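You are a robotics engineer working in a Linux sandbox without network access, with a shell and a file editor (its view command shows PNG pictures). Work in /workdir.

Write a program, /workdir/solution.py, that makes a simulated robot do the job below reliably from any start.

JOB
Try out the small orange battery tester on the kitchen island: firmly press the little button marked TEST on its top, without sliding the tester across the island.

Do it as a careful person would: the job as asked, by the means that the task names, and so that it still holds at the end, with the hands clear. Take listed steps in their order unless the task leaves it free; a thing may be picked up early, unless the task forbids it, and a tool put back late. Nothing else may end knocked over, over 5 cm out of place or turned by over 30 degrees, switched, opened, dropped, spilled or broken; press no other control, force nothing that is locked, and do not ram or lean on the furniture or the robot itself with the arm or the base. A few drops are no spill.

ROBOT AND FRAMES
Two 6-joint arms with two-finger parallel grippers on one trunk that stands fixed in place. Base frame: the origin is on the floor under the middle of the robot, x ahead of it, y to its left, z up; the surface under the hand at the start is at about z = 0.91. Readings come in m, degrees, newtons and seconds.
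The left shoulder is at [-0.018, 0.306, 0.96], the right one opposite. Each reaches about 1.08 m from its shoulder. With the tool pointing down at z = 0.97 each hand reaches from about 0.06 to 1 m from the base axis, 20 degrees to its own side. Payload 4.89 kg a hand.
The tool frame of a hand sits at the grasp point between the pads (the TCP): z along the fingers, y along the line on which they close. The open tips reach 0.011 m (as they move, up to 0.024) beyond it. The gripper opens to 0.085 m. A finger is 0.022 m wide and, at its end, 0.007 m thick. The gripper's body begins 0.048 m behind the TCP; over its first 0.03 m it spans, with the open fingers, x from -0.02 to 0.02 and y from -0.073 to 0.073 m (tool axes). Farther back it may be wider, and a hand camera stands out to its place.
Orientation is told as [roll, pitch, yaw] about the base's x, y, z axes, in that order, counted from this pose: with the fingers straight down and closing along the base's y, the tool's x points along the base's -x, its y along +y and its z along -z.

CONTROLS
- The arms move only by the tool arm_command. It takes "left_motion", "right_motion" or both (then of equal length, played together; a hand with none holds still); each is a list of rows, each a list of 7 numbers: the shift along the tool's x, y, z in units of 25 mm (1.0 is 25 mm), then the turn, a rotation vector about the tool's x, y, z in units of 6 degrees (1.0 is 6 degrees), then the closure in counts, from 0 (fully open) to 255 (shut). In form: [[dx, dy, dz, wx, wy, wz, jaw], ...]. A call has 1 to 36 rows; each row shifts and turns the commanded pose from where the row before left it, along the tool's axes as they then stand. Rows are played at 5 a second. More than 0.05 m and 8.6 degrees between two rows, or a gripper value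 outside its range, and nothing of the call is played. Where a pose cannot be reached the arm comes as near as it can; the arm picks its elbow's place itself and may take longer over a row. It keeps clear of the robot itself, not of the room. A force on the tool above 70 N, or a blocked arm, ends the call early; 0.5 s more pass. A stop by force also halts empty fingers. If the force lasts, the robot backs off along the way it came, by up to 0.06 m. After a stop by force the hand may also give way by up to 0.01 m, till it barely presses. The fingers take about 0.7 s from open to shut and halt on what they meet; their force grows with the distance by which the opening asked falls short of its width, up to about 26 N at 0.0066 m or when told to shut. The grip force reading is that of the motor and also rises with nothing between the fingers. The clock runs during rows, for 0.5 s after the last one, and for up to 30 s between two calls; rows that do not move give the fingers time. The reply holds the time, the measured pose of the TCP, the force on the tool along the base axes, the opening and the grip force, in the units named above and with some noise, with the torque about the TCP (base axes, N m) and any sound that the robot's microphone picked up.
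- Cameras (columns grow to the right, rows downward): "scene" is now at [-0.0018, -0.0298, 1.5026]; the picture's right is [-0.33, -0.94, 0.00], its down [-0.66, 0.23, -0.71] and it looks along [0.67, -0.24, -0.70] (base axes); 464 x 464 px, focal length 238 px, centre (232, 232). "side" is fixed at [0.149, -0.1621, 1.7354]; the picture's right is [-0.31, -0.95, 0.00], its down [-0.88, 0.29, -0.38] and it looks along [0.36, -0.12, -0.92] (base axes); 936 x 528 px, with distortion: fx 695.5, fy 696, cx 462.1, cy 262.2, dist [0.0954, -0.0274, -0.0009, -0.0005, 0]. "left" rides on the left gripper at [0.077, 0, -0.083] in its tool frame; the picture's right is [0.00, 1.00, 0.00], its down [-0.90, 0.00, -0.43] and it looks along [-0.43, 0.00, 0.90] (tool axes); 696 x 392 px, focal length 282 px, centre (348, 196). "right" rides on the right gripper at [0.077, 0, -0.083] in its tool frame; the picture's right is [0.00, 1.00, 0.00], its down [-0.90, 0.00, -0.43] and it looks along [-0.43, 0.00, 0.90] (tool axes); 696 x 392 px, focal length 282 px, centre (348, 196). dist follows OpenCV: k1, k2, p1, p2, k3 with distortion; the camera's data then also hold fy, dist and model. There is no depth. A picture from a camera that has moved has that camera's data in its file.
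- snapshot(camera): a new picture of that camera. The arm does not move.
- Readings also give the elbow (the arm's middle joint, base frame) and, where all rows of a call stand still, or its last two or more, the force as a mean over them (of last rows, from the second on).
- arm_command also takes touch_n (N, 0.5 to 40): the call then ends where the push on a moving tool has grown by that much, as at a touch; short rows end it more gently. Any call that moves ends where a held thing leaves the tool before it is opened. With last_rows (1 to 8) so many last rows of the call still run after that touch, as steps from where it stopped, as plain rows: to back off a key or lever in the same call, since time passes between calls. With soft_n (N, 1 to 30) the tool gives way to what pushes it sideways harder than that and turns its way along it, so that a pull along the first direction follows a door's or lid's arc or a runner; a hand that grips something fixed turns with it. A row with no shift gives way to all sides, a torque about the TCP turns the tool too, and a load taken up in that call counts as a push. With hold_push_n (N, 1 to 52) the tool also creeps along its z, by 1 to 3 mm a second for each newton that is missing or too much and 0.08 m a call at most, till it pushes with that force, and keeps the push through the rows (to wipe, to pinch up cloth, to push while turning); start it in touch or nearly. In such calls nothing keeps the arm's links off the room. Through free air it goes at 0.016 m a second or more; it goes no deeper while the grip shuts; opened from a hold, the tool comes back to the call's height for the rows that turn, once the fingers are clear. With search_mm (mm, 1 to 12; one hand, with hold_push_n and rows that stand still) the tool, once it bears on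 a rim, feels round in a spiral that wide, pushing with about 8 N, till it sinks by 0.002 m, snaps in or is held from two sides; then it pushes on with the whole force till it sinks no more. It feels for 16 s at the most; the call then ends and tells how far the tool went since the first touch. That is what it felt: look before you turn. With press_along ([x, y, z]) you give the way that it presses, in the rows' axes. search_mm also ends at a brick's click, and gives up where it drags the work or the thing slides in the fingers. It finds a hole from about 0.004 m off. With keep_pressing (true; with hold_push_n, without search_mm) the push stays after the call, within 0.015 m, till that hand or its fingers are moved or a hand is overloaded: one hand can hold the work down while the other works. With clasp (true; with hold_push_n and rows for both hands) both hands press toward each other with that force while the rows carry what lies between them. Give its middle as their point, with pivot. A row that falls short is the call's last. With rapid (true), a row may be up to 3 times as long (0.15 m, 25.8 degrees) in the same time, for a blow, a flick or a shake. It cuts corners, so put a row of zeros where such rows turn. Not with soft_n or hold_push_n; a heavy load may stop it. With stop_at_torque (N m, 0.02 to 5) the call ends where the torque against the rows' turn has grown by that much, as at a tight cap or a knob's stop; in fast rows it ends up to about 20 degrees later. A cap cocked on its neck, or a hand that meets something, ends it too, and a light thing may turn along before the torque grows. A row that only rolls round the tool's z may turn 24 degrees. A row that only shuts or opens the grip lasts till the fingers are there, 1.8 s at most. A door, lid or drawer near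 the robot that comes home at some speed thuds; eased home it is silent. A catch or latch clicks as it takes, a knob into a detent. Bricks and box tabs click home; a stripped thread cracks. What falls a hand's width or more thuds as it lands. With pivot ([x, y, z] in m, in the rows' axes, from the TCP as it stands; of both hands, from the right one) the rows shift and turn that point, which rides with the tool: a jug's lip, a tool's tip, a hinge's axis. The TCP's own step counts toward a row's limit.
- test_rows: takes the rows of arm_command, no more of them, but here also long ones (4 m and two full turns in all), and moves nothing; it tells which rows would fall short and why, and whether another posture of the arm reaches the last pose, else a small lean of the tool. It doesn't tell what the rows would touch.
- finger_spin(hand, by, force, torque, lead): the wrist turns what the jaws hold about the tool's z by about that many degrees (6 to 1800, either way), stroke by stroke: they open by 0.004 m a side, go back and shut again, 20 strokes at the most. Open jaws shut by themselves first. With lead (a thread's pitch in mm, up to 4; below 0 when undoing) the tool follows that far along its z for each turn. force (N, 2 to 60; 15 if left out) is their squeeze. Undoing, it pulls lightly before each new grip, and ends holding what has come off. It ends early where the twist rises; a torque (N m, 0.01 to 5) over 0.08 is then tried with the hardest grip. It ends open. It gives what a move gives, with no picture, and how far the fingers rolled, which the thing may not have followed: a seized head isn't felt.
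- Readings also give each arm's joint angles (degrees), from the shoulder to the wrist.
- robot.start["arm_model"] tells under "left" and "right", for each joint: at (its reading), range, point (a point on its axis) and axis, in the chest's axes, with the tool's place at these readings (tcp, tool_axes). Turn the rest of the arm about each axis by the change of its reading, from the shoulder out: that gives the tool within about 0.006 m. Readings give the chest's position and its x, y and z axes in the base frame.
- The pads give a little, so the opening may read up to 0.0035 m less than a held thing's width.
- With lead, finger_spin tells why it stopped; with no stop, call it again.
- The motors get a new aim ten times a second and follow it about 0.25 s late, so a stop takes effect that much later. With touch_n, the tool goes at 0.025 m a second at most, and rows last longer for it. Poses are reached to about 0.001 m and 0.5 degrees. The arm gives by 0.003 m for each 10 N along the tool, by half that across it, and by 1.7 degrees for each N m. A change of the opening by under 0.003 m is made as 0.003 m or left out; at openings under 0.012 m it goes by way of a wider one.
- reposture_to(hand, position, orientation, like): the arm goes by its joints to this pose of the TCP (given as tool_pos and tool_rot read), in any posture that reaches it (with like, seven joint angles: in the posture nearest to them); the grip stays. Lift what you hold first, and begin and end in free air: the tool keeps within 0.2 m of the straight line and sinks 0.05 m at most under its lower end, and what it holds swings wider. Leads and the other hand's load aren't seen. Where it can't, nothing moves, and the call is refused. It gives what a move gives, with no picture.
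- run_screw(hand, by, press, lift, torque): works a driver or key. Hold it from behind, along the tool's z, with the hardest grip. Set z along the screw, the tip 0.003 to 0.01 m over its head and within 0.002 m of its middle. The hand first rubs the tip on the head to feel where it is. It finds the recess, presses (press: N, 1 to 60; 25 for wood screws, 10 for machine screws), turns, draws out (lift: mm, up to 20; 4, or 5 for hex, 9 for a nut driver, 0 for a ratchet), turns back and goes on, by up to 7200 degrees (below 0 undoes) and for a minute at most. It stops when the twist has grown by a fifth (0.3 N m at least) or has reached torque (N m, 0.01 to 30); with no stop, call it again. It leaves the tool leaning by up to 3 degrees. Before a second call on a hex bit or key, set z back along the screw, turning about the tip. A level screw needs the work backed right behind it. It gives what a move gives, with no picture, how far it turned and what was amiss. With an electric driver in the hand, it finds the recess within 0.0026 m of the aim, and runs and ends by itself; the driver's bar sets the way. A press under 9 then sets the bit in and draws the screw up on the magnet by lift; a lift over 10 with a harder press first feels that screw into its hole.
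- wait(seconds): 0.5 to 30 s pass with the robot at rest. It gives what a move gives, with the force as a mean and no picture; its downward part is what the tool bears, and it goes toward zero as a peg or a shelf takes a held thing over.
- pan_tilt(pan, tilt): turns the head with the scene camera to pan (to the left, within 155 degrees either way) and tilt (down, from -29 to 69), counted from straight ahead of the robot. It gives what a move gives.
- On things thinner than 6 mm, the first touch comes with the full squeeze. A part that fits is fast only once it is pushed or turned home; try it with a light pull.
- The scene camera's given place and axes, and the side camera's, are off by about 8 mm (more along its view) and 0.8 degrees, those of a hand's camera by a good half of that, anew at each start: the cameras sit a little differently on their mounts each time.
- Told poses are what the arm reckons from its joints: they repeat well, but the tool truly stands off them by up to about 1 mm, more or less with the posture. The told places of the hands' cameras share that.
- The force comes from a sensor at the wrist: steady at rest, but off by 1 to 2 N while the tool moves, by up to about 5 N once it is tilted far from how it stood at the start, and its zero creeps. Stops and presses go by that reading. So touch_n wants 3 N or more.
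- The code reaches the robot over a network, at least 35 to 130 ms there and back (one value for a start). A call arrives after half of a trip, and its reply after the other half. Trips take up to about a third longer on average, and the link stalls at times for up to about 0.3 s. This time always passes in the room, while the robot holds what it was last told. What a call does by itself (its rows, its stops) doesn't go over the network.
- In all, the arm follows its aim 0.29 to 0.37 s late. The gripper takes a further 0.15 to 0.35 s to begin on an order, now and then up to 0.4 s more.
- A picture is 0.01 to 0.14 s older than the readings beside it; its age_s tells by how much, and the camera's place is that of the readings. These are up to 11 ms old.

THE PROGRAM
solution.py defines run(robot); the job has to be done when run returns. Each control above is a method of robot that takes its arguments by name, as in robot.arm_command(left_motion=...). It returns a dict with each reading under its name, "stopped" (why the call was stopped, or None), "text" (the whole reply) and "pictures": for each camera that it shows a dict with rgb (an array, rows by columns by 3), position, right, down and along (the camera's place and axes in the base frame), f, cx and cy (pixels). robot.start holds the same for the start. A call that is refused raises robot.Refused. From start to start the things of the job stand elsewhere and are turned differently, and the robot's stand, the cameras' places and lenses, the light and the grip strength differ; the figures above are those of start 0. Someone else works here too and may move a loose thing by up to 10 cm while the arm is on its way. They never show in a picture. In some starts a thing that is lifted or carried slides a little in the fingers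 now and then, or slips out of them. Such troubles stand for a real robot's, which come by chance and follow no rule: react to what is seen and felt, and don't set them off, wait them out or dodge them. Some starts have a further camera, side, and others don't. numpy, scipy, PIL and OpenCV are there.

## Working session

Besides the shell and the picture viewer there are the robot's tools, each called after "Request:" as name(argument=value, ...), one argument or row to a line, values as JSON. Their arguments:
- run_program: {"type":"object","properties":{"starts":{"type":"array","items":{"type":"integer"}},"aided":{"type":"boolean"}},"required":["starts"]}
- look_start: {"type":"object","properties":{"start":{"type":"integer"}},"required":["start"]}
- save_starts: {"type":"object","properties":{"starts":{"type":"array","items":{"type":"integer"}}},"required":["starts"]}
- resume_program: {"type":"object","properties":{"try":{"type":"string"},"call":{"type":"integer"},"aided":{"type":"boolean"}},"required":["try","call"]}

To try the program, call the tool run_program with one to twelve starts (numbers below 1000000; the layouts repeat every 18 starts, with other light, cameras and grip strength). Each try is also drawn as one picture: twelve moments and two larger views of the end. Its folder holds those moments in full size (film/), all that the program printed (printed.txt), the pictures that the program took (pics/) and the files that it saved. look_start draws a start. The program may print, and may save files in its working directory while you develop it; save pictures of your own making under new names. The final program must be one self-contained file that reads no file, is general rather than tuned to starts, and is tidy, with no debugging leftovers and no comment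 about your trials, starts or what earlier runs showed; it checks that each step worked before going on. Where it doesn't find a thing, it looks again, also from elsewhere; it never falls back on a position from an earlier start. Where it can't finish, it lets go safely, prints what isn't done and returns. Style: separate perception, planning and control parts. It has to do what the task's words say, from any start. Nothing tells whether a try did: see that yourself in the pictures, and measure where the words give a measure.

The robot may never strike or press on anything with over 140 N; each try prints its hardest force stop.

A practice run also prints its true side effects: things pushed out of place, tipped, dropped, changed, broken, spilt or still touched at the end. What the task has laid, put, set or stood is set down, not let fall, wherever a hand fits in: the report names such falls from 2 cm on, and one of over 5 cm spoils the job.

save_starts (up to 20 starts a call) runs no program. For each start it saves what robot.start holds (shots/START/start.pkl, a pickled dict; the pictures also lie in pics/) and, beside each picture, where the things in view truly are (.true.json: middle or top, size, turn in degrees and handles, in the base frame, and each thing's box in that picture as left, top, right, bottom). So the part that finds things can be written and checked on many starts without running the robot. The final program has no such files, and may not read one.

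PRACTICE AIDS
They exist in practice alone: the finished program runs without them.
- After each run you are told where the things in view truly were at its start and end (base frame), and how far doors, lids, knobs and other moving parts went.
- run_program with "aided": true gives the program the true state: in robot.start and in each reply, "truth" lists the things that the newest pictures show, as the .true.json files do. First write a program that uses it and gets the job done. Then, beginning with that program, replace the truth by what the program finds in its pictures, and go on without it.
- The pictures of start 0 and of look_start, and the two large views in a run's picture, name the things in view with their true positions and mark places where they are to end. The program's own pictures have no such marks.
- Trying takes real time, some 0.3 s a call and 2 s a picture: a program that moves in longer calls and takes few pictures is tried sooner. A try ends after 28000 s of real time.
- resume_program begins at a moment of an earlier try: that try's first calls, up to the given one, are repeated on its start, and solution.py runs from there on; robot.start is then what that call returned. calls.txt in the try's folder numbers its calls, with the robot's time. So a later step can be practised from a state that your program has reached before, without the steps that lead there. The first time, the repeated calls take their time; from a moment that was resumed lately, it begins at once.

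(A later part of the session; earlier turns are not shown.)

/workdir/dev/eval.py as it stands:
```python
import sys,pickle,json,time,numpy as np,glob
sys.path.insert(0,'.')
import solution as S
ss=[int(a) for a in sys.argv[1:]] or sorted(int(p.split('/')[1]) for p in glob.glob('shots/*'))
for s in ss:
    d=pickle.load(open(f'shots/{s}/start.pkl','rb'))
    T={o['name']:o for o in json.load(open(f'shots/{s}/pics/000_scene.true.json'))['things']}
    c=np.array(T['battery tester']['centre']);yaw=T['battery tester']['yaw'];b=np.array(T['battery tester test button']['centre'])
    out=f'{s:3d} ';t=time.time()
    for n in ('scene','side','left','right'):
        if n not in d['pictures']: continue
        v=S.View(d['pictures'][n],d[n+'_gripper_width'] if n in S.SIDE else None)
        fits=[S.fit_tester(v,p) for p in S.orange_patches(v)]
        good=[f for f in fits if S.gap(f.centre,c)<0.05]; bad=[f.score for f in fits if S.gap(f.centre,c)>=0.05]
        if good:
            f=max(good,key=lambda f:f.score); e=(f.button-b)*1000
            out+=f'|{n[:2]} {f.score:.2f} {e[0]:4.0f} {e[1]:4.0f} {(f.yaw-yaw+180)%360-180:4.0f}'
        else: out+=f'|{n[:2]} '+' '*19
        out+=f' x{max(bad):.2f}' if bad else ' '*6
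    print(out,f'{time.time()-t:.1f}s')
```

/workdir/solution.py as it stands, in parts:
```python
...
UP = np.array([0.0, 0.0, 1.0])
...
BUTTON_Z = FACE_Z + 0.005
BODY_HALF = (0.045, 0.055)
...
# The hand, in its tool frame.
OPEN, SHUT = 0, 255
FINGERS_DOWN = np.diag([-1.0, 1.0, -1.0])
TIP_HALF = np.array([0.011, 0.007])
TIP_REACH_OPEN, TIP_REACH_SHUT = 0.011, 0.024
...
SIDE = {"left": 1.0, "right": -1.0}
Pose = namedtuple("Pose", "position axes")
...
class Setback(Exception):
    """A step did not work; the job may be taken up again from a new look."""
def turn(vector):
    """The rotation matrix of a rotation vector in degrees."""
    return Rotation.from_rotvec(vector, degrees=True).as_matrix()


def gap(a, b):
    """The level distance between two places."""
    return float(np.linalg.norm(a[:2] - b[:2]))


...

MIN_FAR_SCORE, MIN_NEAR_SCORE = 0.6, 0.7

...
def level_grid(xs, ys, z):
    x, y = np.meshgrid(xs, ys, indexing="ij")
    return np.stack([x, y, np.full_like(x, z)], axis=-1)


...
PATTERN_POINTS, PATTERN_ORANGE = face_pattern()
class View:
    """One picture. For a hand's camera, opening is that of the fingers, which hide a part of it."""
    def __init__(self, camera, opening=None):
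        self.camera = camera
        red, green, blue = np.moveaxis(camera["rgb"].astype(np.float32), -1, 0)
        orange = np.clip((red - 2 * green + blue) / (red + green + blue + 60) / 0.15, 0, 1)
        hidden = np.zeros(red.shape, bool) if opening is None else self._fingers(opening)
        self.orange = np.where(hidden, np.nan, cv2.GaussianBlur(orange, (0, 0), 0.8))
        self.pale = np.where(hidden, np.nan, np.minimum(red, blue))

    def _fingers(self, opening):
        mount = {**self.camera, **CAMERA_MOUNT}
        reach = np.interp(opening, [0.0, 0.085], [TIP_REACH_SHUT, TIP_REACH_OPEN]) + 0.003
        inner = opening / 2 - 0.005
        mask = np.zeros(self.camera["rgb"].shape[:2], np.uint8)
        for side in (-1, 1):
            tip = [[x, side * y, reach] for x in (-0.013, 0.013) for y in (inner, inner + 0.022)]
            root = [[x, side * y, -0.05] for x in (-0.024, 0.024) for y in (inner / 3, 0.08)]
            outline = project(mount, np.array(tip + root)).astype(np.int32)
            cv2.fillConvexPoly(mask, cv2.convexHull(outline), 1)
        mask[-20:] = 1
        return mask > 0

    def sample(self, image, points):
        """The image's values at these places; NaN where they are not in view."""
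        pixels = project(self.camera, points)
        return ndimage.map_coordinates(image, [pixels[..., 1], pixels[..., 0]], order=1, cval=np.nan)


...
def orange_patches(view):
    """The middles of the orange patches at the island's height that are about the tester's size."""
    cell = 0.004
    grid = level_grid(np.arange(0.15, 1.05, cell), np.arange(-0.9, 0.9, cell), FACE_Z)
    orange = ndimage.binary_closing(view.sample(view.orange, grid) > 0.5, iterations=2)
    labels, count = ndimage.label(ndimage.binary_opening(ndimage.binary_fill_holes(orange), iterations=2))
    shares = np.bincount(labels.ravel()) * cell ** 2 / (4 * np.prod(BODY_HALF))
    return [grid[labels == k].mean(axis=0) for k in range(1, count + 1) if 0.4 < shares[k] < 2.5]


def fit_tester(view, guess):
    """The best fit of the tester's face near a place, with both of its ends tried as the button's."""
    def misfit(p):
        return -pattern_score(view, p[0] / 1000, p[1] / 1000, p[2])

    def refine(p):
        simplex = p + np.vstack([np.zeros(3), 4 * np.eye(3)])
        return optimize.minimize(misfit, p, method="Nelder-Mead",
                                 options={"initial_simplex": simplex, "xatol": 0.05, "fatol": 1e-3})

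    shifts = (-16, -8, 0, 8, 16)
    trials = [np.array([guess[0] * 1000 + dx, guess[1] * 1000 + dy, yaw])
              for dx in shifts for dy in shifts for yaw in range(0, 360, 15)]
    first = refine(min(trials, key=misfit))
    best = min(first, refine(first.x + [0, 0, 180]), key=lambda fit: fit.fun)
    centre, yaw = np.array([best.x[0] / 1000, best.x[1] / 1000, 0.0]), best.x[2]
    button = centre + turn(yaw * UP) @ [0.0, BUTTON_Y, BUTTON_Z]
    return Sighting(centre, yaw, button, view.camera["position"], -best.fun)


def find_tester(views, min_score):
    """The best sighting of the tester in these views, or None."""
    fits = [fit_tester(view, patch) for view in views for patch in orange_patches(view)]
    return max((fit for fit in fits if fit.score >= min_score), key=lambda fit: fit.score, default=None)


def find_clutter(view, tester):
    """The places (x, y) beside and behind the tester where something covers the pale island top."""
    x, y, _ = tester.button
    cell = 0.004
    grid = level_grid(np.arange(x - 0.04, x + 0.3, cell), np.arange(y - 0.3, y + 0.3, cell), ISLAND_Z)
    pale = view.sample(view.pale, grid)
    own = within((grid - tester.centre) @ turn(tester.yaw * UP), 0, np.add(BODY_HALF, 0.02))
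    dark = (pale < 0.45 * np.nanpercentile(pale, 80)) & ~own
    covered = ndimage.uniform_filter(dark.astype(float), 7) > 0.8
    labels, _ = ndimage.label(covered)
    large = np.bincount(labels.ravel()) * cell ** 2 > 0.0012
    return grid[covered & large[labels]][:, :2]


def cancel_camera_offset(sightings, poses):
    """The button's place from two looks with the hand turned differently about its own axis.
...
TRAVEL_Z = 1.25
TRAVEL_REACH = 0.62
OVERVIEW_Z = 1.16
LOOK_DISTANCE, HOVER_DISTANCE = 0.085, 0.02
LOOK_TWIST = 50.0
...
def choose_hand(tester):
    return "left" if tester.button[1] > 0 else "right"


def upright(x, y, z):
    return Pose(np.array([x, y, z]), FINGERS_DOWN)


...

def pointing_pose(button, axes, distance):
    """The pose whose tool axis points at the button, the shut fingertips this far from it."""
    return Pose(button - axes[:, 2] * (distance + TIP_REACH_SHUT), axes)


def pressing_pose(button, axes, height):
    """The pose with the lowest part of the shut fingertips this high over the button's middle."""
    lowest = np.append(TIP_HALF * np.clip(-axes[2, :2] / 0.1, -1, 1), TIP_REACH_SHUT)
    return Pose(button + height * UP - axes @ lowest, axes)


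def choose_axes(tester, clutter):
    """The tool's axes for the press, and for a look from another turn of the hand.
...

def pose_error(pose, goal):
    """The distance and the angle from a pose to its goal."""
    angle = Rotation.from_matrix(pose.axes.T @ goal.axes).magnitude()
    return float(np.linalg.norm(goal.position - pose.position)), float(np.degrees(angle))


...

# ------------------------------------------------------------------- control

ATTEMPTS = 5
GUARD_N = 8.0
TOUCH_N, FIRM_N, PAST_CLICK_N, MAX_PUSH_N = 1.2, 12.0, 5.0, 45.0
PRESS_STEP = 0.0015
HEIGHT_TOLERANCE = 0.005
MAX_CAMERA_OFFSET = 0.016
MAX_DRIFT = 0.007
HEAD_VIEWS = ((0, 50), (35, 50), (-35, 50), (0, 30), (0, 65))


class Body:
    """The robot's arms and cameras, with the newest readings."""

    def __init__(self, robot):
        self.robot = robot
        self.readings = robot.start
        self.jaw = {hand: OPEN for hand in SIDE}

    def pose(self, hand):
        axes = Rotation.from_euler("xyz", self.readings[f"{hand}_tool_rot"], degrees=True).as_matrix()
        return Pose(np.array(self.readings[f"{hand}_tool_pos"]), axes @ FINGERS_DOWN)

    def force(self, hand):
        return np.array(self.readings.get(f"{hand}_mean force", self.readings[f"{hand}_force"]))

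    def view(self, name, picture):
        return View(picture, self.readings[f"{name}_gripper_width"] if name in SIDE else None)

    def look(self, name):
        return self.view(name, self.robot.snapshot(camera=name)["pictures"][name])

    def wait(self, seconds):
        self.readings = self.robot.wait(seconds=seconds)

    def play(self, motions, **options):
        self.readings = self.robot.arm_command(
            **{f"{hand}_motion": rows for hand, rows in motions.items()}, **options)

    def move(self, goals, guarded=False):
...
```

View /workdir/dev/t.png

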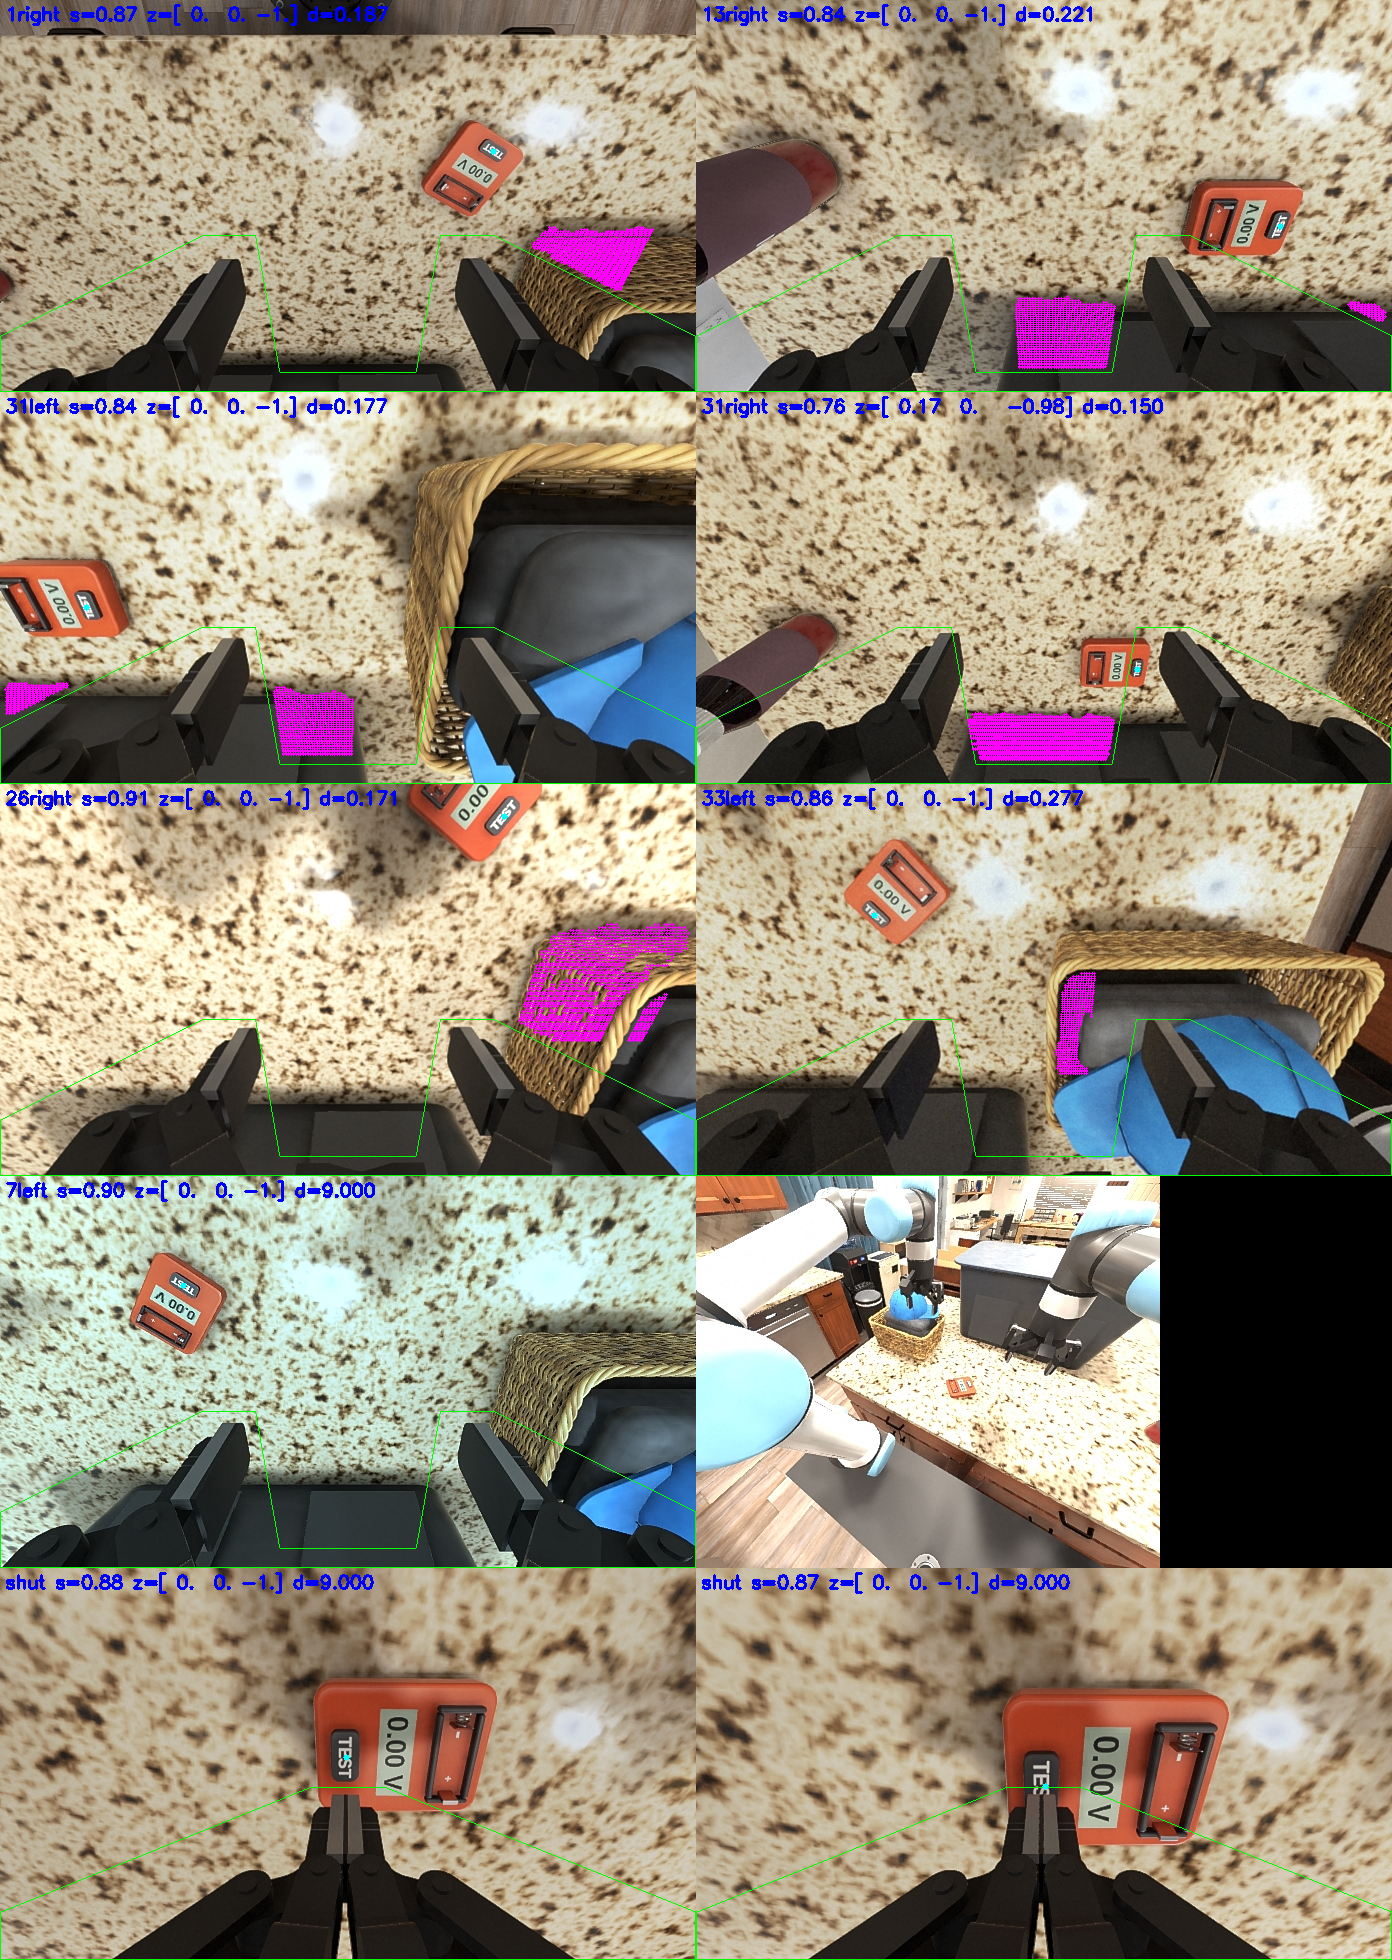

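```bash
cd /workdir; cat > dev/col.py <<'EOF'
import sys,pickle,json,time,numpy as np,glob,cv2
sys.path.insert(0,'.')
import solution as S
rows=[]
for s in range(36):
    d=pickle.load(open(f'shots/{s}/start.pkl','rb'))
    T={o['name']:o for o in json.load(open(f'shots/{s}/pics/000_scene.true.json'))['things']}
    c=np.array(T['battery tester']['centre']);c[2]=0;yaw=T['battery tester']['yaw']
    for n,cam in d['pictures'].items():
        v=S.View(cam,d[n+'_gripper_width'] if n in S.SIDE else None)
        r,g,b=np.moveaxis(cam['rgb'].astype(float),-1,0)
        q=np.where(np.isnan(v.pale),np.nan,(r-2*g+b)/(r+g+b+60))
        P=S.PATTERN_POINTS@S.turn(yaw*S.UP).T+c
        val=v.sample(q,P)
        if np.isfinite(val).mean()<0.9: continue
        G=S.level_grid(np.arange(-.12,.12,.004)+c[0],np.arange(-.12,.12,.004)+c[1],.91).reshape(-1,3); G=G[np.linalg.norm(G[:,:2]-c[:2],axis=1)>0.1]
        gv=v.sample(q,G)
        rows.append((np.nanpercentile(val[S.PATTERN_ORANGE>0],60),np.nanpercentile(gv,50),np.nanpercentile(gv,90),s,n))
rows.sort()
for r in rows[:10]: print(np.round(r[:3],3),r[3:])
rows.sort(key=lambda r:-r[1]);print()
for r in rows[:6]+rows[-3:]: print(np.round(r[:3],3),r[3:])
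EOF
python3 dev/col.py
```

```text
[ 0.045 -0.018 -0.005] (33, 'scene')
[ 0.084 -0.017  0.009] (8, 'side')
[ 0.084 -0.032 -0.015] (23, 'side')
[ 0.093 -0.029 -0.006] (13, 'side')
[ 0.094 -0.016  0.   ] (18, 'side')
[ 0.095 -0.021 -0.007] (10, 'side')
[ 0.095 -0.009  0.057] (32, 'side')
[ 0.097 -0.017 -0.   ] (33, 'side')
[ 0.097 -0.029 -0.02 ] (7, 'scene')
[ 0.098 -0.032 -0.015] (17, 'side')

[0.191 0.013 0.026] (29, 'side')
[0.218 0.005 0.015] (32, 'right')
[ 0.175 -0.     0.028] (14, 'right')
[ 0.165 -0.001  0.111] (14, 'scene')
[ 0.221 -0.003  0.008] (5, 'right')
[ 0.207 -0.003  0.01 ] (16, 'left')
[ 0.162 -0.037 -0.029] (0, 'left')
[ 0.145 -0.037 -0.02 ] (7, 'right')
[ 0.145 -0.063 -0.056] (7, 'left')
```

```bash
cd /workdir; python3 - <<'EOF'
s=open('solution.py').read()
s=s.replace("""        orange = np.clip((red - 2 * green + blue) / (red + green + blue + 60) / 0.15, 0, 1)
""","""        tint = (red - 2 * green + blue) / (red + green + blue + 60)
        orange = np.clip((tint - np.median(tint)) / 0.15, 0, 1)
""")
s=s.replace("""            root = [[x, side * y, -0.05] for x in (-0.024, 0.024) for y in (inner / 3, 0.08)]
""","""            root = [[x, side * y, -0.05] for x in (-0.02, 0.02) for y in (inner / 2, 0.052 + opening / 3)]
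""")
old=s[s.index("    orange = ndimage.binary_closing("):s.index("def fit_tester")]
new='''    values = view.sample(view.orange, grid)
    middles = []
    for level in (0.5, 0.3, 0.15):
        orange = ndimage.binary_fill_holes(ndimage.binary_closing(values > level, iterations=2))
        labels, _ = ndimage.label(ndimage.binary_opening(orange, iterations=2))
        shares = np.bincount(labels.ravel()) * cell ** 2 / (4 * np.prod(BODY_HALF))
        for label in np.flatnonzero((shares > 0.4) & (shares < 2.5)):
            middle = grid[labels == label].mean(axis=0)
            if all(gap(middle, known) > 0.012 for known in middles):
                middles.append(middle)
    return middles


'''
s=s.replace(old,new)
open('solution.py','w').write(s)
EOF
python3 dev/eval.py
```

```text
  0 |sc 0.74   -2   11   -2 x0.47|si 0.90  -14   -1   -1 x0.44|le 0.85    3   -6   -1 x0.47|ri 0.85   -4   -2   -1 x0.43 3.0s
  1 |sc 0.75    6    4    1 x0.23|si 0.86    1    1   -0 x0.37|le 0.84    1  -12   -0 x0.45|ri 0.86    5    2    1 x0.21 1.8s
  2 |sc 0.65   -6   14   -0 x0.44|si 0.88    1    2   -0 x0.45|le 0.82    1   -3    0 x0.35|ri 0.65  -38   14  -96 x0.42 1.7s
  3 |sc 0.71   -3   -0   -1 x0.42|si 0.89    7   -2   -0 x0.33|le 0.85    2   -1   -1 x0.60|ri 0.84  -12    6   -0 x0.61 1.9s
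  4 |sc 0.76    8   17    0 x0.37|si 0.89   -4   -2   -0 x0.48|le 0.81   -1   -2    0 x0.23|ri 0.85    7   -5    1 x0.37 2.0s
  5 |sc 0.73    2   10    0 x0.43|si 0.86   -1   -4    0 x0.46|le 0.85   -3   -1   -0 x0.18|ri 0.82   -1    3   -0 x0.50 2.4s
  6 |sc 0.79   -4   -3    1 x0.44|si 0.86    3    5    1      |le 0.85    1   -1    0      |ri                     x0.42 0.9s
  7 |sc 0.73   40   -2   -1 x0.43|si 0.88   -1   -4   -1      |le 0.87   -4   -0   -1 x0.46|ri 0.88   -0   -2   -0 x0.39 1.6s
  8 |sc 0.77    3    4    1 x0.32|si 0.86    8    3   -0 x0.27|le 0.60  -40    9   82 x0.46|ri 0.67   10   -4   -0 x0.32 2.1s
  9 |sc 0.78  -10   11    1 x0.43|si 0.87    4    1    1 x0.37|le 0.85   -4   -5    1 x0.21|ri                     x0.40 1.7s
 10 |sc 0.70    9   10   -1 x0.45|si 0.82    7    2   -0 x0.50|le 0.89   -3    1    1      |ri 0.88    4   -2    1 x0.44 1.9s
 11 |sc 0.74  -13    6    1 x0.43|si 0.84   -5   -5    0 x0.22|le 0.87   -0   -7   -0 x0.43|ri 0.84    3   -0   -0 x0.42 1.9s
 12 |sc 0.70   -8    2    1 x0.32|si 0.88   -1   -6    0 x0.48|le 0.83   -9    9    1 x0.32|ri 0.55  -43   25   89 x0.51 1.5s
 13 |sc 0.69    4  -12    2 x0.45|si 0.90    3  -11    0 x0.52|le                     x0.36|ri 0.83    4   -0    1 x0.43 1.9s
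 14 |sc 0.73   12    5    1 x0.44|si 0.88   -2   -5    0 x0.51|le 0.87    2   -2   -1 x0.47|ri 0.88    2    1    1 x0.36 2.0s
 15 |sc 0.70    3   14   -0 x0.44|si 0.90    9   -6    0 x0.42|le 0.89    1    0   -1 x0.35|ri 0.88    3    0   -1       1.8s
 16 |sc 0.72   -5   15    0 x0.43|si 0.89  -11   -6    0      |le 0.86   -2    1   -0      |ri 0.89   -8   -4   -1 x0.46 1.7s
 17 |sc 0.79    1   13    0 x0.44|si 0.90  -15   13   -0 x0.49|le 0.85    2   -0   -0 x0.47|ri                           1.3s
 18 |sc 0.72   -6   13   -1 x0.43|si 0.88   13   -9   -0 x0.43|le 0.85   -4  -12   -1 x0.30|ri 0.86   -3   10   -0 x0.49 2.0s
 19 |sc 0.76    3   13    1 x0.42|si 0.91   -0    3    1 x0.29|le 0.84    3   -7    1 x0.46|ri 0.84   -2   -3    1 x0.41 2.4s
 20 |sc 0.72   15    6    0 x0.42|si 0.89   -9    1   -0      |le 0.83    2   -8    0 x0.30|ri 0.86    2    2   -0 x0.41 1.3s
 21 |sc 0.72   -8    4   -1 x0.45|si 0.89    4    7   -1 x0.32|le 0.85    2   -3    0 x0.24|ri 0.85    5   -3   -0 x0.32 1.8s
 22 |sc 0.77    6    3   -1 x0.43|si 0.91    7    1    0 x0.44|le 0.80   -5   -1   -0 x0.46|ri 0.85    5    5    1 x0.44 1.7s
 23 |sc 0.76    3   -3   -0 x0.43|si 0.89    1   -4    1      |le 0.87    1    3    0      |ri 0.66    8    3    2 x0.50 1.6s
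 24 |sc 0.76    8   -6    0 x0.39|si 0.91   -8    6    0 x0.41|le 0.84    2   -7    0 x0.40|ri 0.87    6    2   -0       1.7s
 25 |sc 0.76    7   -1    0 x0.41|si 0.87  -10    6   -1 x0.30|le 0.85   -1    2   -1 x0.39|ri 0.90    7    1   -0 x0.41 1.7s
 26 |sc 0.75   -8   14    1 x0.42|si 0.85   -9   14    1 x0.23|le                     x0.36|ri 0.90    3   -0    0 x0.41 2.2s
 27 |sc 0.74   -2   -5    0 x0.39|si 0.83    4   -2    1 x0.42|le 0.86    2    2    0      |ri                     x0.48 1.6s
 28 |sc 0.76    9    3   -1 x0.45|si 0.85   -4   -0    0 x0.54|le                     x0.44|ri                     x0.50 2.3s
 29 |sc 0.73    7   15    0 x0.45|si 0.87   -6    2    1 x0.49|le 0.84    0    3   -0 x0.38|ri                     x0.41 1.7s
 30 |sc 0.70   -7    3   -0 x0.39|si 0.88    4    2    1 x0.40|le 0.80    3   -4    0 x0.22|ri 0.82   -4   -0    0 x0.45 2.0s
 31 |sc 0.70    2   -5    0 x0.45|si 0.89    2    0    1 x0.51|le 0.84   -1   -5   -0 x0.41|ri 0.75    1    4    0 x0.41 2.3s
 32 |sc 0.72  -12    2    1 x0.46|si 0.86    6    1    1 x0.36|le 0.95    7   11    1 x0.58|ri 0.87   -3   -2   -0 x0.44 1.7s
 33 |sc 0.56  -54   50  174 x0.28|si 0.86    5    6   -1 x0.37|le 0.86   -4   -1   -0 x0.56|ri 0.85    2   -8   -1 x0.62 2.6s
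 34 |sc 0.70   23   -2    1 x0.44|si 0.90    4    1   -1      |le 0.88    3   -2   -0 x0.44|ri 0.87   -0   -1   -1 x0.41 1.6s
 35 |sc 0.78   -2  -10   -0 x0.42|si 0.86    1   -3    0 x0.39|le 0.87   -3    4   -0      |ri 0.88   -2    5   -1 x0.43 1.7s
```

```bash
cd /workdir; python3 - <<'EOF'
s=open('solution.py').read()
s=s.replace("MIN_FAR_SCORE, MIN_NEAR_SCORE = 0.6, 0.7","MIN_ROOM_CAMERA_SCORE, MIN_HAND_CAMERA_SCORE = 0.55, 0.7")
s=s.replace("""        self.camera = camera
        red,""","""        self.camera = camera
        self.min_score = MIN_ROOM_CAMERA_SCORE if opening is None else MIN_HAND_CAMERA_SCORE
        red,""")
old=s[s.index("def find_tester"):s.index("def find_clutter")]
s=s.replace(old,'''def find_tester(views):
    """The best sighting of the tester in these views, or None."""
    fits = [(fit_tester(view, patch), view.min_score) for view in views for patch in orange_patches(view)]
    return max((fit for fit, least in fits if fit.score >= least), key=lambda fit: fit.score, default=None)


''')
s=s.replace("OVERVIEW_Z = 1.16\n","")
old=s[s.index("def upright"):s.index("def pointing_pose")]
s=s.replace(old,'''def high_pose(hand, x, y):
    """The upright pose at travel height over this place, or as near to it as the arm easily reaches."""
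    arm_foot = np.array([0.06, SIDE[hand] * 0.42])
    out = np.array([x, y]) - arm_foot
    place = arm_foot + out * min(1.0, TRAVEL_REACH / np.linalg.norm(out))
    return Pose(np.append(place, TRAVEL_Z), FINGERS_DOWN)


def parking_pose(hand):
    return high_pose(hand, 0.38, SIDE[hand] * 0.55)


def overview_pose(hand, tester):
    """The high pose from which the hand's camera shows the tester and what stands around it."""
    return high_pose(hand, max(tester.centre[0] - 0.08, 0.3), tester.centre[1])


''')
old=s[s.index("# ------------------------------------------------------------------- control"):]
new='''# ------------------------------------------------------------------- control

ATTEMPTS = 5
GUARD_N = 8.0
FIRM_N, PAST_CLICK_N, MAX_PUSH_N = 12.0, 5.0, 45.0
PRESS_STEP = 0.0015
HEIGHT_TOLERANCE = 0.005
MAX_CAMERA_OFFSET = 0.016
MAX_DRIFT = 0.007
HEAD_VIEWS = ((0, 50), (35, 50), (-35, 50), (0, 30), (0, 65))


class Body:
    """The robot's arms and cameras, with the newest readings."""

    def __init__(self, robot):
        self.robot = robot
        self.readings = robot.start
        self.jaw = {hand: OPEN for hand in SIDE}
        self.perch = {hand: high_pose(hand, *self.pose(hand).position[:2]) for hand in SIDE}

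    def pose(self, hand):
        axes = Rotation.from_euler("xyz", self.readings[f"{hand}_tool_rot"], degrees=True).as_matrix()
        return Pose(np.array(self.readings[f"{hand}_tool_pos"]), axes @ FINGERS_DOWN)

    def upward_force(self, hand):
        return self.readings.get(f"{hand}_mean force", self.readings[f"{hand}_force"])[2]

    def heard_click(self):
        return any(line.startswith("heard") and "click" in line for line in self.readings["text"].splitlines())

    def view(self, name, picture):
        return View(picture, self.readings[f"{name}_gripper_width"] if name in SIDE else None)

    def look(self, name):
        return self.view(name, self.robot.snapshot(camera=name)["pictures"][name])

    def turn_head(self, pan, tilt):
        self.readings = self.robot.pan_tilt(pan=pan, tilt=tilt)

    def wait(self, seconds):
        self.readings = self.robot.wait(seconds=seconds)

    def play(self, hand, rows, still_rows, **options):
        rows = rows + [[0.0] * 6 + [self.jaw[hand]]] * still_rows
        self.readings = self.robot.arm_command(**{f"{hand}_motion": rows}, **options)
        if self.readings["stopped"]:
            raise Setback(f"a move was stopped: {self.readings['stopped']}")

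    def set_jaw(self, hand, jaw):
        self.jaw[hand] = jaw
        for _ in range(3):
            if abs(self.readings[f"{hand}_gripper_width"] - MAX_OPENING * (1 - jaw / SHUT)) < 0.005:
                return
            self.play(hand, [], 5)
        raise Setback("the fingers did not follow")

    def move(self, hand, goal, **options):
        """Takes the unloaded hand to a pose on a straight line and checks that it arrived."""
        for _ in range(3):
            self.play(hand, straight_rows(self.pose(hand), goal, self.jaw[hand]), 1, **options)
            if is_at(self.pose(hand), goal):
                return
        raise Setback("the hand did not reach its goal")

    def shift(self, hand, by):
        """Shifts the commanded pose, whatever the hand bears on, and lets the force settle."""
        pose = self.pose(hand)
        self.play(hand, straight_rows(pose, Pose(pose.position + by, pose.axes), self.jaw[hand]), 2)

    def travel(self, hand, goal):
        """Goes to a pose at travel height, which is then the one to withdraw to."""
        self.move(hand, goal)
        self.perch[hand] = goal

    def withdraw(self, hand):
        """Draws the hand back along its own axis if it is low, then up to travel height."""
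        position, axes = self.pose(hand)
        low_by = BUTTON_Z + TIP_REACH_SHUT + LOOK_DISTANCE - position[2]
        if low_by > 0.01:
            self.move(hand, Pose(position - low_by * axes[:, 2], axes))
        if not is_at(self.pose(hand), self.perch[hand]):
            self.move(hand, self.perch[hand])


def search(body):
    """Looks for the tester with the arms out of the way: with the head, then with each hand."""
    for hand in SIDE:
        body.withdraw(hand)
        body.travel(hand, parking_pose(hand))
    for pan, tilt in HEAD_VIEWS:
        body.turn_head(pan, tilt)
        tester = find_tester([body.look("scene")])
        if tester:
            return tester
    for hand in SIDE:
        body.set_jaw(hand, OPEN)
        for x, y in ((0.33, 0.35), (0.5, 0.3), (0.5, 0.0), (0.33, 0.0)):
            body.travel(hand, high_pose(hand, x, SIDE[hand] * y))
            tester = find_tester([body.look(hand)])
            if tester:
                return tester
        body.travel(hand, parking_pose(hand))
    raise Setback("the tester is nowhere to be seen")


def sight(body, hand):
    """A sighting of the tester by this hand's camera, and the view that gave it."""
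    for _ in range(2):
        view = body.look(hand)
        tester = find_tester([view])
        if tester:
            return tester, view
    raise Setback("the hand's camera does not show the tester")


def survey(body, hand, tester):
    """Parks the other hand and looks at the tester and its surroundings from above."""
    other = "right" if hand == "left" else "left"
    body.withdraw(other)
    body.travel(other, parking_pose(other))
    body.withdraw(hand)
    body.set_jaw(hand, OPEN)
    body.travel(hand, overview_pose(hand, tester))
    tester, view = sight(body, hand)
    return tester, find_clutter(view, tester)


def take_aim(body, hand, tester, clutter):
    """Brings the shut fingertips over the button; returns its place, the tool's axes and a last sighting."""
    axes, other_axes = choose_axes(tester, clutter)
    body.set_jaw(hand, SHUT)
    sightings, poses = [], []
    for look_axes in (other_axes, axes):
        body.move(hand, pointing_pose(tester.button, look_axes, LOOK_DISTANCE), touch_n=GUARD_N)
        sightings.append(sight(body, hand)[0])
        poses.append(body.pose(hand))
        if gap(sightings[-1].button, tester.button) > MAX_CAMERA_OFFSET:
            raise Setback("the tester is not where it was")
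    button, offset = cancel_camera_offset(sightings, poses)
    print("DBG", hand, [(s.button[:2].round(4).tolist(), round(s.yaw, 1), round(s.score, 2)) for s in [tester] + sightings], button.round(4), round(offset, 4), len(clutter), axes[:, 2].round(2))
    if offset > MAX_CAMERA_OFFSET:
        raise Setback("two looks at the tester disagree")
    body.move(hand, pressing_pose(button, axes, HOVER_HEIGHT), touch_n=GUARD_N)
    last = sight(body, hand)[0]
    print("DBG", last.button.round(4), round(last.score, 2))
    if gap(last.button, sightings[-1].button) > MAX_DRIFT:
        raise Setback("the tester is not where it was")
    return button, axes, last


def press(body, hand, button, axes):
    """Pushes straight down in short steps till the button has clicked and is held firmly; lifts off."""
    body.move(hand, pressing_pose(button, axes, HEIGHT_TOLERANCE), touch_n=GUARD_N)
    body.wait(0.5)
    unloaded = body.upward_force(hand)
    lowest = pressing_pose(button, axes, -2 * HEIGHT_TOLERANCE).position[2]
    wanted, clicked, push, depth = MAX_PUSH_N, False, 0.0, 0.0
    trace = []
    try:
        while push < wanted and body.pose(hand).position[2] > lowest and depth < 0.04:
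            depth += PRESS_STEP
            body.shift(hand, -PRESS_STEP * UP)
            push = body.upward_force(hand) - unloaded
            trace.append((float(body.pose(hand).position[2]), round(push, 1), body.readings.get("heard", "")))
            if body.heard_click() and not clicked:
                wanted, clicked = float(np.clip(push + PAST_CLICK_N, FIRM_N, MAX_PUSH_N)), True
        print("DBG", trace, body.pose(hand).position, body.readings[f"{hand}_force"])
        if not clicked or push < FIRM_N:
            raise Setback("the button did not click home")
        body.wait(0.5)
    finally:
        body.shift(hand, (depth + HOVER_HEIGHT - HEIGHT_TOLERANCE) * UP)
    return push


def run(robot):
    body = Body(robot)
    tester = find_tester([body.view(*item) for item in robot.start["pictures"].items()])
    for _ in range(ATTEMPTS):
        try:
            tester = tester or search(body)
            hand = choose_hand(tester)
            tester, clutter = survey(body, hand, tester)
            button, axes, before = take_aim(body, hand, tester, clutter)
            push = press(body, hand, button, axes)
            after = sight(body, hand)[0]
            print(f"TEST clicked and was held with {push:.0f} N; slid {gap(after.centre, before.centre)*1000:.1f} mm")
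            body.withdraw(hand)
            return
        except (Setback, robot.Refused) as trouble:
            print(f"Looking again: {trouble}")
            tester = None
    print("Not done")
'''
s=s.replace(old,new)
old=s[s.index("def pose_error"):s.index("# ------------------------------------------------------------------- control")]
s=s.replace(old,'''def way_between(pose, goal):
    """The shift (base axes) and the rotation vector (tool axes) from a pose to its goal."""
    return goal.position - pose.position, Rotation.from_matrix(pose.axes.T @ goal.axes).as_rotvec(degrees=True)


def is_at(pose, goal):
    shift, twist = way_between(pose, goal)
    return np.linalg.norm(shift) < 0.003 and np.linalg.norm(twist) < 1.5


def straight_rows(pose, goal, jaw):
    """Rows for arm_command that lead the tool to the goal on a straight line, turning evenly."""
    shift, twist = way_between(pose, goal)
    count = int(np.clip(np.ceil(max(np.linalg.norm(shift) / 0.03, np.linalg.norm(twist) / 6)), 1, 34))
    shift, twist = shift / count, twist / count
    return [[*((pose.axes @ turn(k * twist)).T @ shift / 0.025).tolist(), *(twist / 6).tolist(), jaw]
            for k in range(count)]


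''')
s=s.replace("LOOK_DISTANCE, HOVER_DISTANCE","LOOK_DISTANCE, HOVER_HEIGHT")
s=s.replace("OPEN, SHUT = 0, 255\n","OPEN, SHUT = 0, 255\nMAX_OPENING = 0.085\n").replace("[0.0, 0.085], [TIP","[0.0, MAX_OPENING], [TIP")
open('solution.py','w').write(s)
EOF
python3 -c "import solution"
```

```text
(no output)
```

Request:
run_program(
  starts=[1,4,8,13],
)

```text
start 1: the program ran to its end; ended at 55 s after 28 calls; force stops 0; side effects: none; picture: runs/004_start1/film.png
truly, at the start (base frame, m): battery tester test button middle [0.405, 0.239, 0.936], slid to -0.0 (shut 0.0, open 0.003); battery tester middle [0.436, 0.221, 0.928], turned -120.0 degrees; ball cap middle [0.659, 0.444, 1.158], turned 110.0 degrees; battery tester bay spring contact middle [0.475, 0.224, 0.941], slid to -0.0 (shut 0.0, open 0.006); folded fleece middle [0.65, 0.46, 1.013], turned 90.0 degrees; wicker basket middle [0.65, 0.48, 0.99], turned 90.0 degrees; island baking cabinet drawer middle [0.484, 0.33, 0.773], slid to 0.0 (shut 0.0, open 0.42)
truly, at the end (base frame, m): battery tester test button middle [0.405, 0.239, 0.936], slid to -0.0 (shut 0.0, open 0.003); battery tester middle [0.436, 0.221, 0.928], turned -120.0 degrees; lid middle [0.63, -0.54, 1.096], turned 90.0 degrees; battery tester bay spring contact middle [0.475, 0.224, 0.941], slid to -0.0 (shut 0.0, open 0.006); drinking bottle middle [0.63, -0.54, 1.007], turned 90.0 degrees; ball cap middle [0.659, 0.444, 1.158], turned 110.0 degrees; folded fleece middle [0.65, 0.46, 1.013], turned 90.0 degrees
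truly, parts that move: battery tester test button slides from 0 (shut) to 3 (open) mm: -0 at the start, -0 to 3 on the way, -0 at the end; battery tester bay spring contact slides from 0 (shut) to 6 (open) mm: -0 at the start, -0 to -0 on the way, -0 at the end; island baking cabinet drawer slides from 0 (shut) to 420 (open) mm: 0 at the start, 0 to 0 on the way, 0 at the end
DBG left [([0.4061, 0.2334], np.float64(240.0), np.float64(0.83)), ([0.405, 0.2337], np.float64(242.3), np.float64(0.91)), ([0.4101, 0.2361], np.float64(240.4), np.float64(0.88))] [0.405  0.2404 0.939 ] 0.0067 335 [ 0.  0. -1.]
DBG [0.4116 0.2365 0.939 ] 0.8
DBG [(0.9667, 0.1, ''), (0.9648, 0.1, ''), (0.9637, 0.0, ''), (0.9624, 1.3, ''), (0.9611, 2.4, ''), (0.9604, 3.3, 'click'), (0.9597, 6.0, ''), (0.9597, 7.9, ''), (0.9596, 12.8, '')] [0.4048 0.24   0.9596] [-2.1, 0.7, 13.3]
TEST clicked and was held with 13 N; slid 0.3 mm

start 4: the program ran to its end; ended at 57 s after 29 calls; force stops 0; side effects: none; picture: runs/004_start4/film.png
truly, at the start (base frame, m): battery tester test button middle [0.389, -0.324, 0.936], slid to -0.0 (shut 0.0, open 0.003); battery tester middle [0.425, -0.321, 0.928], turned -86.0 degrees; lid middle [0.68, -0.49, 1.096], turned 90.0 degrees; drinking bottle middle [0.68, -0.49, 1.007], turned 90.0 degrees; battery tester bay spring contact middle [0.455, -0.297, 0.941], slid to -0.0 (shut 0.0, open 0.006)
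truly, at the end (base frame, m): battery tester test button middle [0.389, -0.324, 0.936], slid to -0.0 (shut 0.0, open 0.003); battery tester middle [0.425, -0.321, 0.928], turned -86.0 degrees; battery tester bay spring contact middle [0.455, -0.297, 0.941], slid to -0.0 (shut 0.0, open 0.006); folded fleece middle [0.7, 0.51, 1.013], turned 90.0 degrees; lid middle [0.68, -0.49, 1.096], turned 90.0 degrees; wicker basket middle [0.7, 0.53, 0.99], turned 90.0 degrees
truly, parts that move: battery tester test button slides from 0 (shut) to 3 (open) mm: -0 at the start, -0 to 3 on the way, -0 at the end; battery tester bay spring contact slides from 0 (shut) to 6 (open) mm: -0 at the start, -0 to -0 on the way, -0 at the end; island drawers top drawer slides from 0 (shut) to 420 (open) mm: 0 at the start, 0 to 0 on the way, 0 at the end
DBG right [([0.3951, -0.323], np.float64(274.5), np.float64(0.81)), ([0.3922, -0.3266], np.float64(273.9), np.float64(0.91)), ([0.3894, -0.3285], np.float64(274.3), np.float64(0.86))] [ 0.3887 -0.3245  0.939 ] 0.0041 0 [ 0.  0. -1.]
DBG [ 0.3877 -0.3275  0.939 ] 0.85
DBG [(0.9668, -0.1, ''), (0.966, 0.0, ''), (0.9638, 0.0, ''), (0.9622, 0.2, ''), (0.9617, 1.9, ''), (0.9607, 3.0, ''), (0.9594, 4.3, 'click'), (0.9592, 7.5, ''), (0.9591, 10.5, ''), (0.959, 15.5, '')] [ 0.3891 -0.3244  0.959 ] [-4.0, -0.2, 16.3]
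TEST clicked and was held with 16 N; slid 0.0 mm

start 8: the program ran to its end; ended at 75 s after 36 calls; force stops 0; side effects: none; picture: runs/004_start8/film.png
truly, at the start (base frame, m): battery tester test button middle [0.364, 0.2, 0.936], slid to -0.0 (shut 0.0, open 0.003); battery tester middle [0.343, 0.171, 0.928], turned 144.0 degrees; ball cap middle [0.609, 0.394, 1.158], turned 110.0 degrees; folded fleece middle [0.6, 0.41, 1.013], turned 90.0 degrees; wicker basket middle [0.6, 0.43, 0.99], turned 90.0 degrees; battery tester bay spring contact middle [0.342, 0.132, 0.941], slid to -0.0 (shut 0.0, open 0.006); island baking cabinet drawer middle [0.434, 0.28, 0.773], slid to 0.0 (shut 0.0, open 0.42)
truly, at the end (base frame, m): battery tester test button middle [0.364, 0.2, 0.936], slid to -0.0 (shut 0.0, open 0.003); battery tester middle [0.343, 0.171, 0.928], turned 144.0 degrees; lid middle [0.58, -0.59, 1.096], turned 90.0 degrees; battery tester bay spring contact middle [0.342, 0.132, 0.941], slid to -0.0 (shut 0.0, open 0.006); drinking bottle middle [0.58, -0.59, 1.007], turned 90.0 degrees; ball cap middle [0.609, 0.394, 1.158], turned 110.0 degrees; folded fleece middle [0.6, 0.41, 1.013], turned 90.0 degrees
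truly, parts that move: battery tester test button slides from 0 (shut) to 3 (open) mm: -0 at the start, -0 to 3 on the way, -0 at the end; battery tester bay spring contact slides from 0 (shut) to 6 (open) mm: -0 at the start, -0 to -0 on the way, -0 at the end; island baking cabinet drawer slides from 0 (shut) to 420 (open) mm: 0 at the start, 0 to 0 on the way, 0 at the end
Looking again: a move was stopped: stopped in row 22 (right hand): the arm was blocked (upper arm on something outside); the commanded pose is now the measured one
Looking again: a move was stopped: stopped in row 5 (left hand): the arm was blocked (upper arm on something outside); the commanded pose is now the measured one
DBG left [([0.3607, 0.2029], np.float64(144.6), np.float64(0.86)), ([0.361, 0.2013], np.float64(144.7), np.float64(0.91)), ([0.3622, 0.203], np.float64(144.3), np.float64(0.9))] [0.3634 0.2008 0.939 ] 0.0025 304 [ 0.  0. -1.]
DBG [0.3623 0.2018 0.939 ] 0.89
DBG [(0.9667, -0.2, ''), (0.9648, -0.3, ''), (0.9641, -0.8, ''), (0.9626, 1.3, ''), (0.9613, 2.1, ''), (0.9601, 3.3, 'click'), (0.9599, 4.4, ''), (0.9597, 10.7, ''), (0.9597, 12.9, '')] [0.3641 0.2002 0.9597] [-1.0, 0.7, 13.0]
TEST clicked and was held with 13 N; slid 0.3 mm

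start 13: the program ran to its end; ended at 53 s after 29 calls; force stops 0; side effects: none; picture: runs/004_start13/film.png
truly, at the start (base frame, m): battery tester test button middle [0.687, -0.014, 0.936], slid to -0.0 (shut 0.0, open 0.003); battery tester middle [0.687, -0.05, 0.928], turned 180.0 degrees; lid middle [0.63, -0.54, 1.096], turned 90.0 degrees; battery tester bay spring contact middle [0.709, -0.082, 0.941], slid to -0.0 (shut 0.0, open 0.006); drinking bottle middle [0.63, -0.54, 1.007], turned 90.0 degrees; island drawers top drawer middle [0.484, -0.351, 0.773], slid to 0.0 (shut 0.0, open 0.42); ball cap middle [0.659, 0.444, 1.158], turned 110.0 degrees; folded fleece middle [0.65, 0.46, 1.013], turned 90.0 degrees
truly, at the end (base frame, m): battery tester test button middle [0.687, -0.014, 0.936], slid to -0.0 (shut 0.0, open 0.003); battery tester middle [0.687, -0.05, 0.928], turned 180.0 degrees; ball cap middle [0.659, 0.444, 1.158], turned 110.0 degrees; battery tester bay spring contact middle [0.709, -0.082, 0.941], slid to -0.0 (shut 0.0, open 0.006); folded fleece middle [0.65, 0.46, 1.013], turned 90.0 degrees; wicker basket middle [0.65, 0.48, 0.99], turned 90.0 degrees; tote lid middle [1.02, -0.02, 1.282], turned 90.0 degrees
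truly, parts that move: battery tester test button slides from 0 (shut) to 3 (open) mm: -0 at the start, -0 to 3 on the way, -0 at the end; battery tester bay spring contact slides from 0 (shut) to 6 (open) mm: -0 at the start, -0 to -0 on the way, -0 at the end; island drawers top drawer slides from 0 (shut) to 420 (open) mm: 0 at the start, 0 to 0 on the way, 0 at the end; island baking cabinet drawer slides from 0 (shut) to 420 (open) mm: 0 at the start, 0 to 0 on the way, 0 at the end
DBG right [([0.6907, -0.0136], np.float64(181.0), np.float64(0.83)), ([0.6911, -0.0188], np.float64(181.4), np.float64(0.93)), ([0.6924, -0.013], np.float64(180.6), np.float64(0.89))] [ 0.6854 -0.0146  0.939 ] 0.0066 2965 [ 0.17  0.   -0.98]
DBG [ 0.6929 -0.0133  0.939 ] 0.88
DBG [(0.9676, 0.1, ''), (0.9665, 0.1, ''), (0.9647, 0.1, ''), (0.9641, 0.9, ''), (0.9626, 1.6, ''), (0.9613, 2.3, 'click'), (0.9611, 4.3, ''), (0.9609, 7.9, ''), (0.9609, 10.0, ''), (0.9608, 13.4, '')] [ 0.6926 -0.0146  0.9608] [-0.5, -0.8, 13.6]
TEST clicked and was held with 13 N; slid 0.3 mm
```

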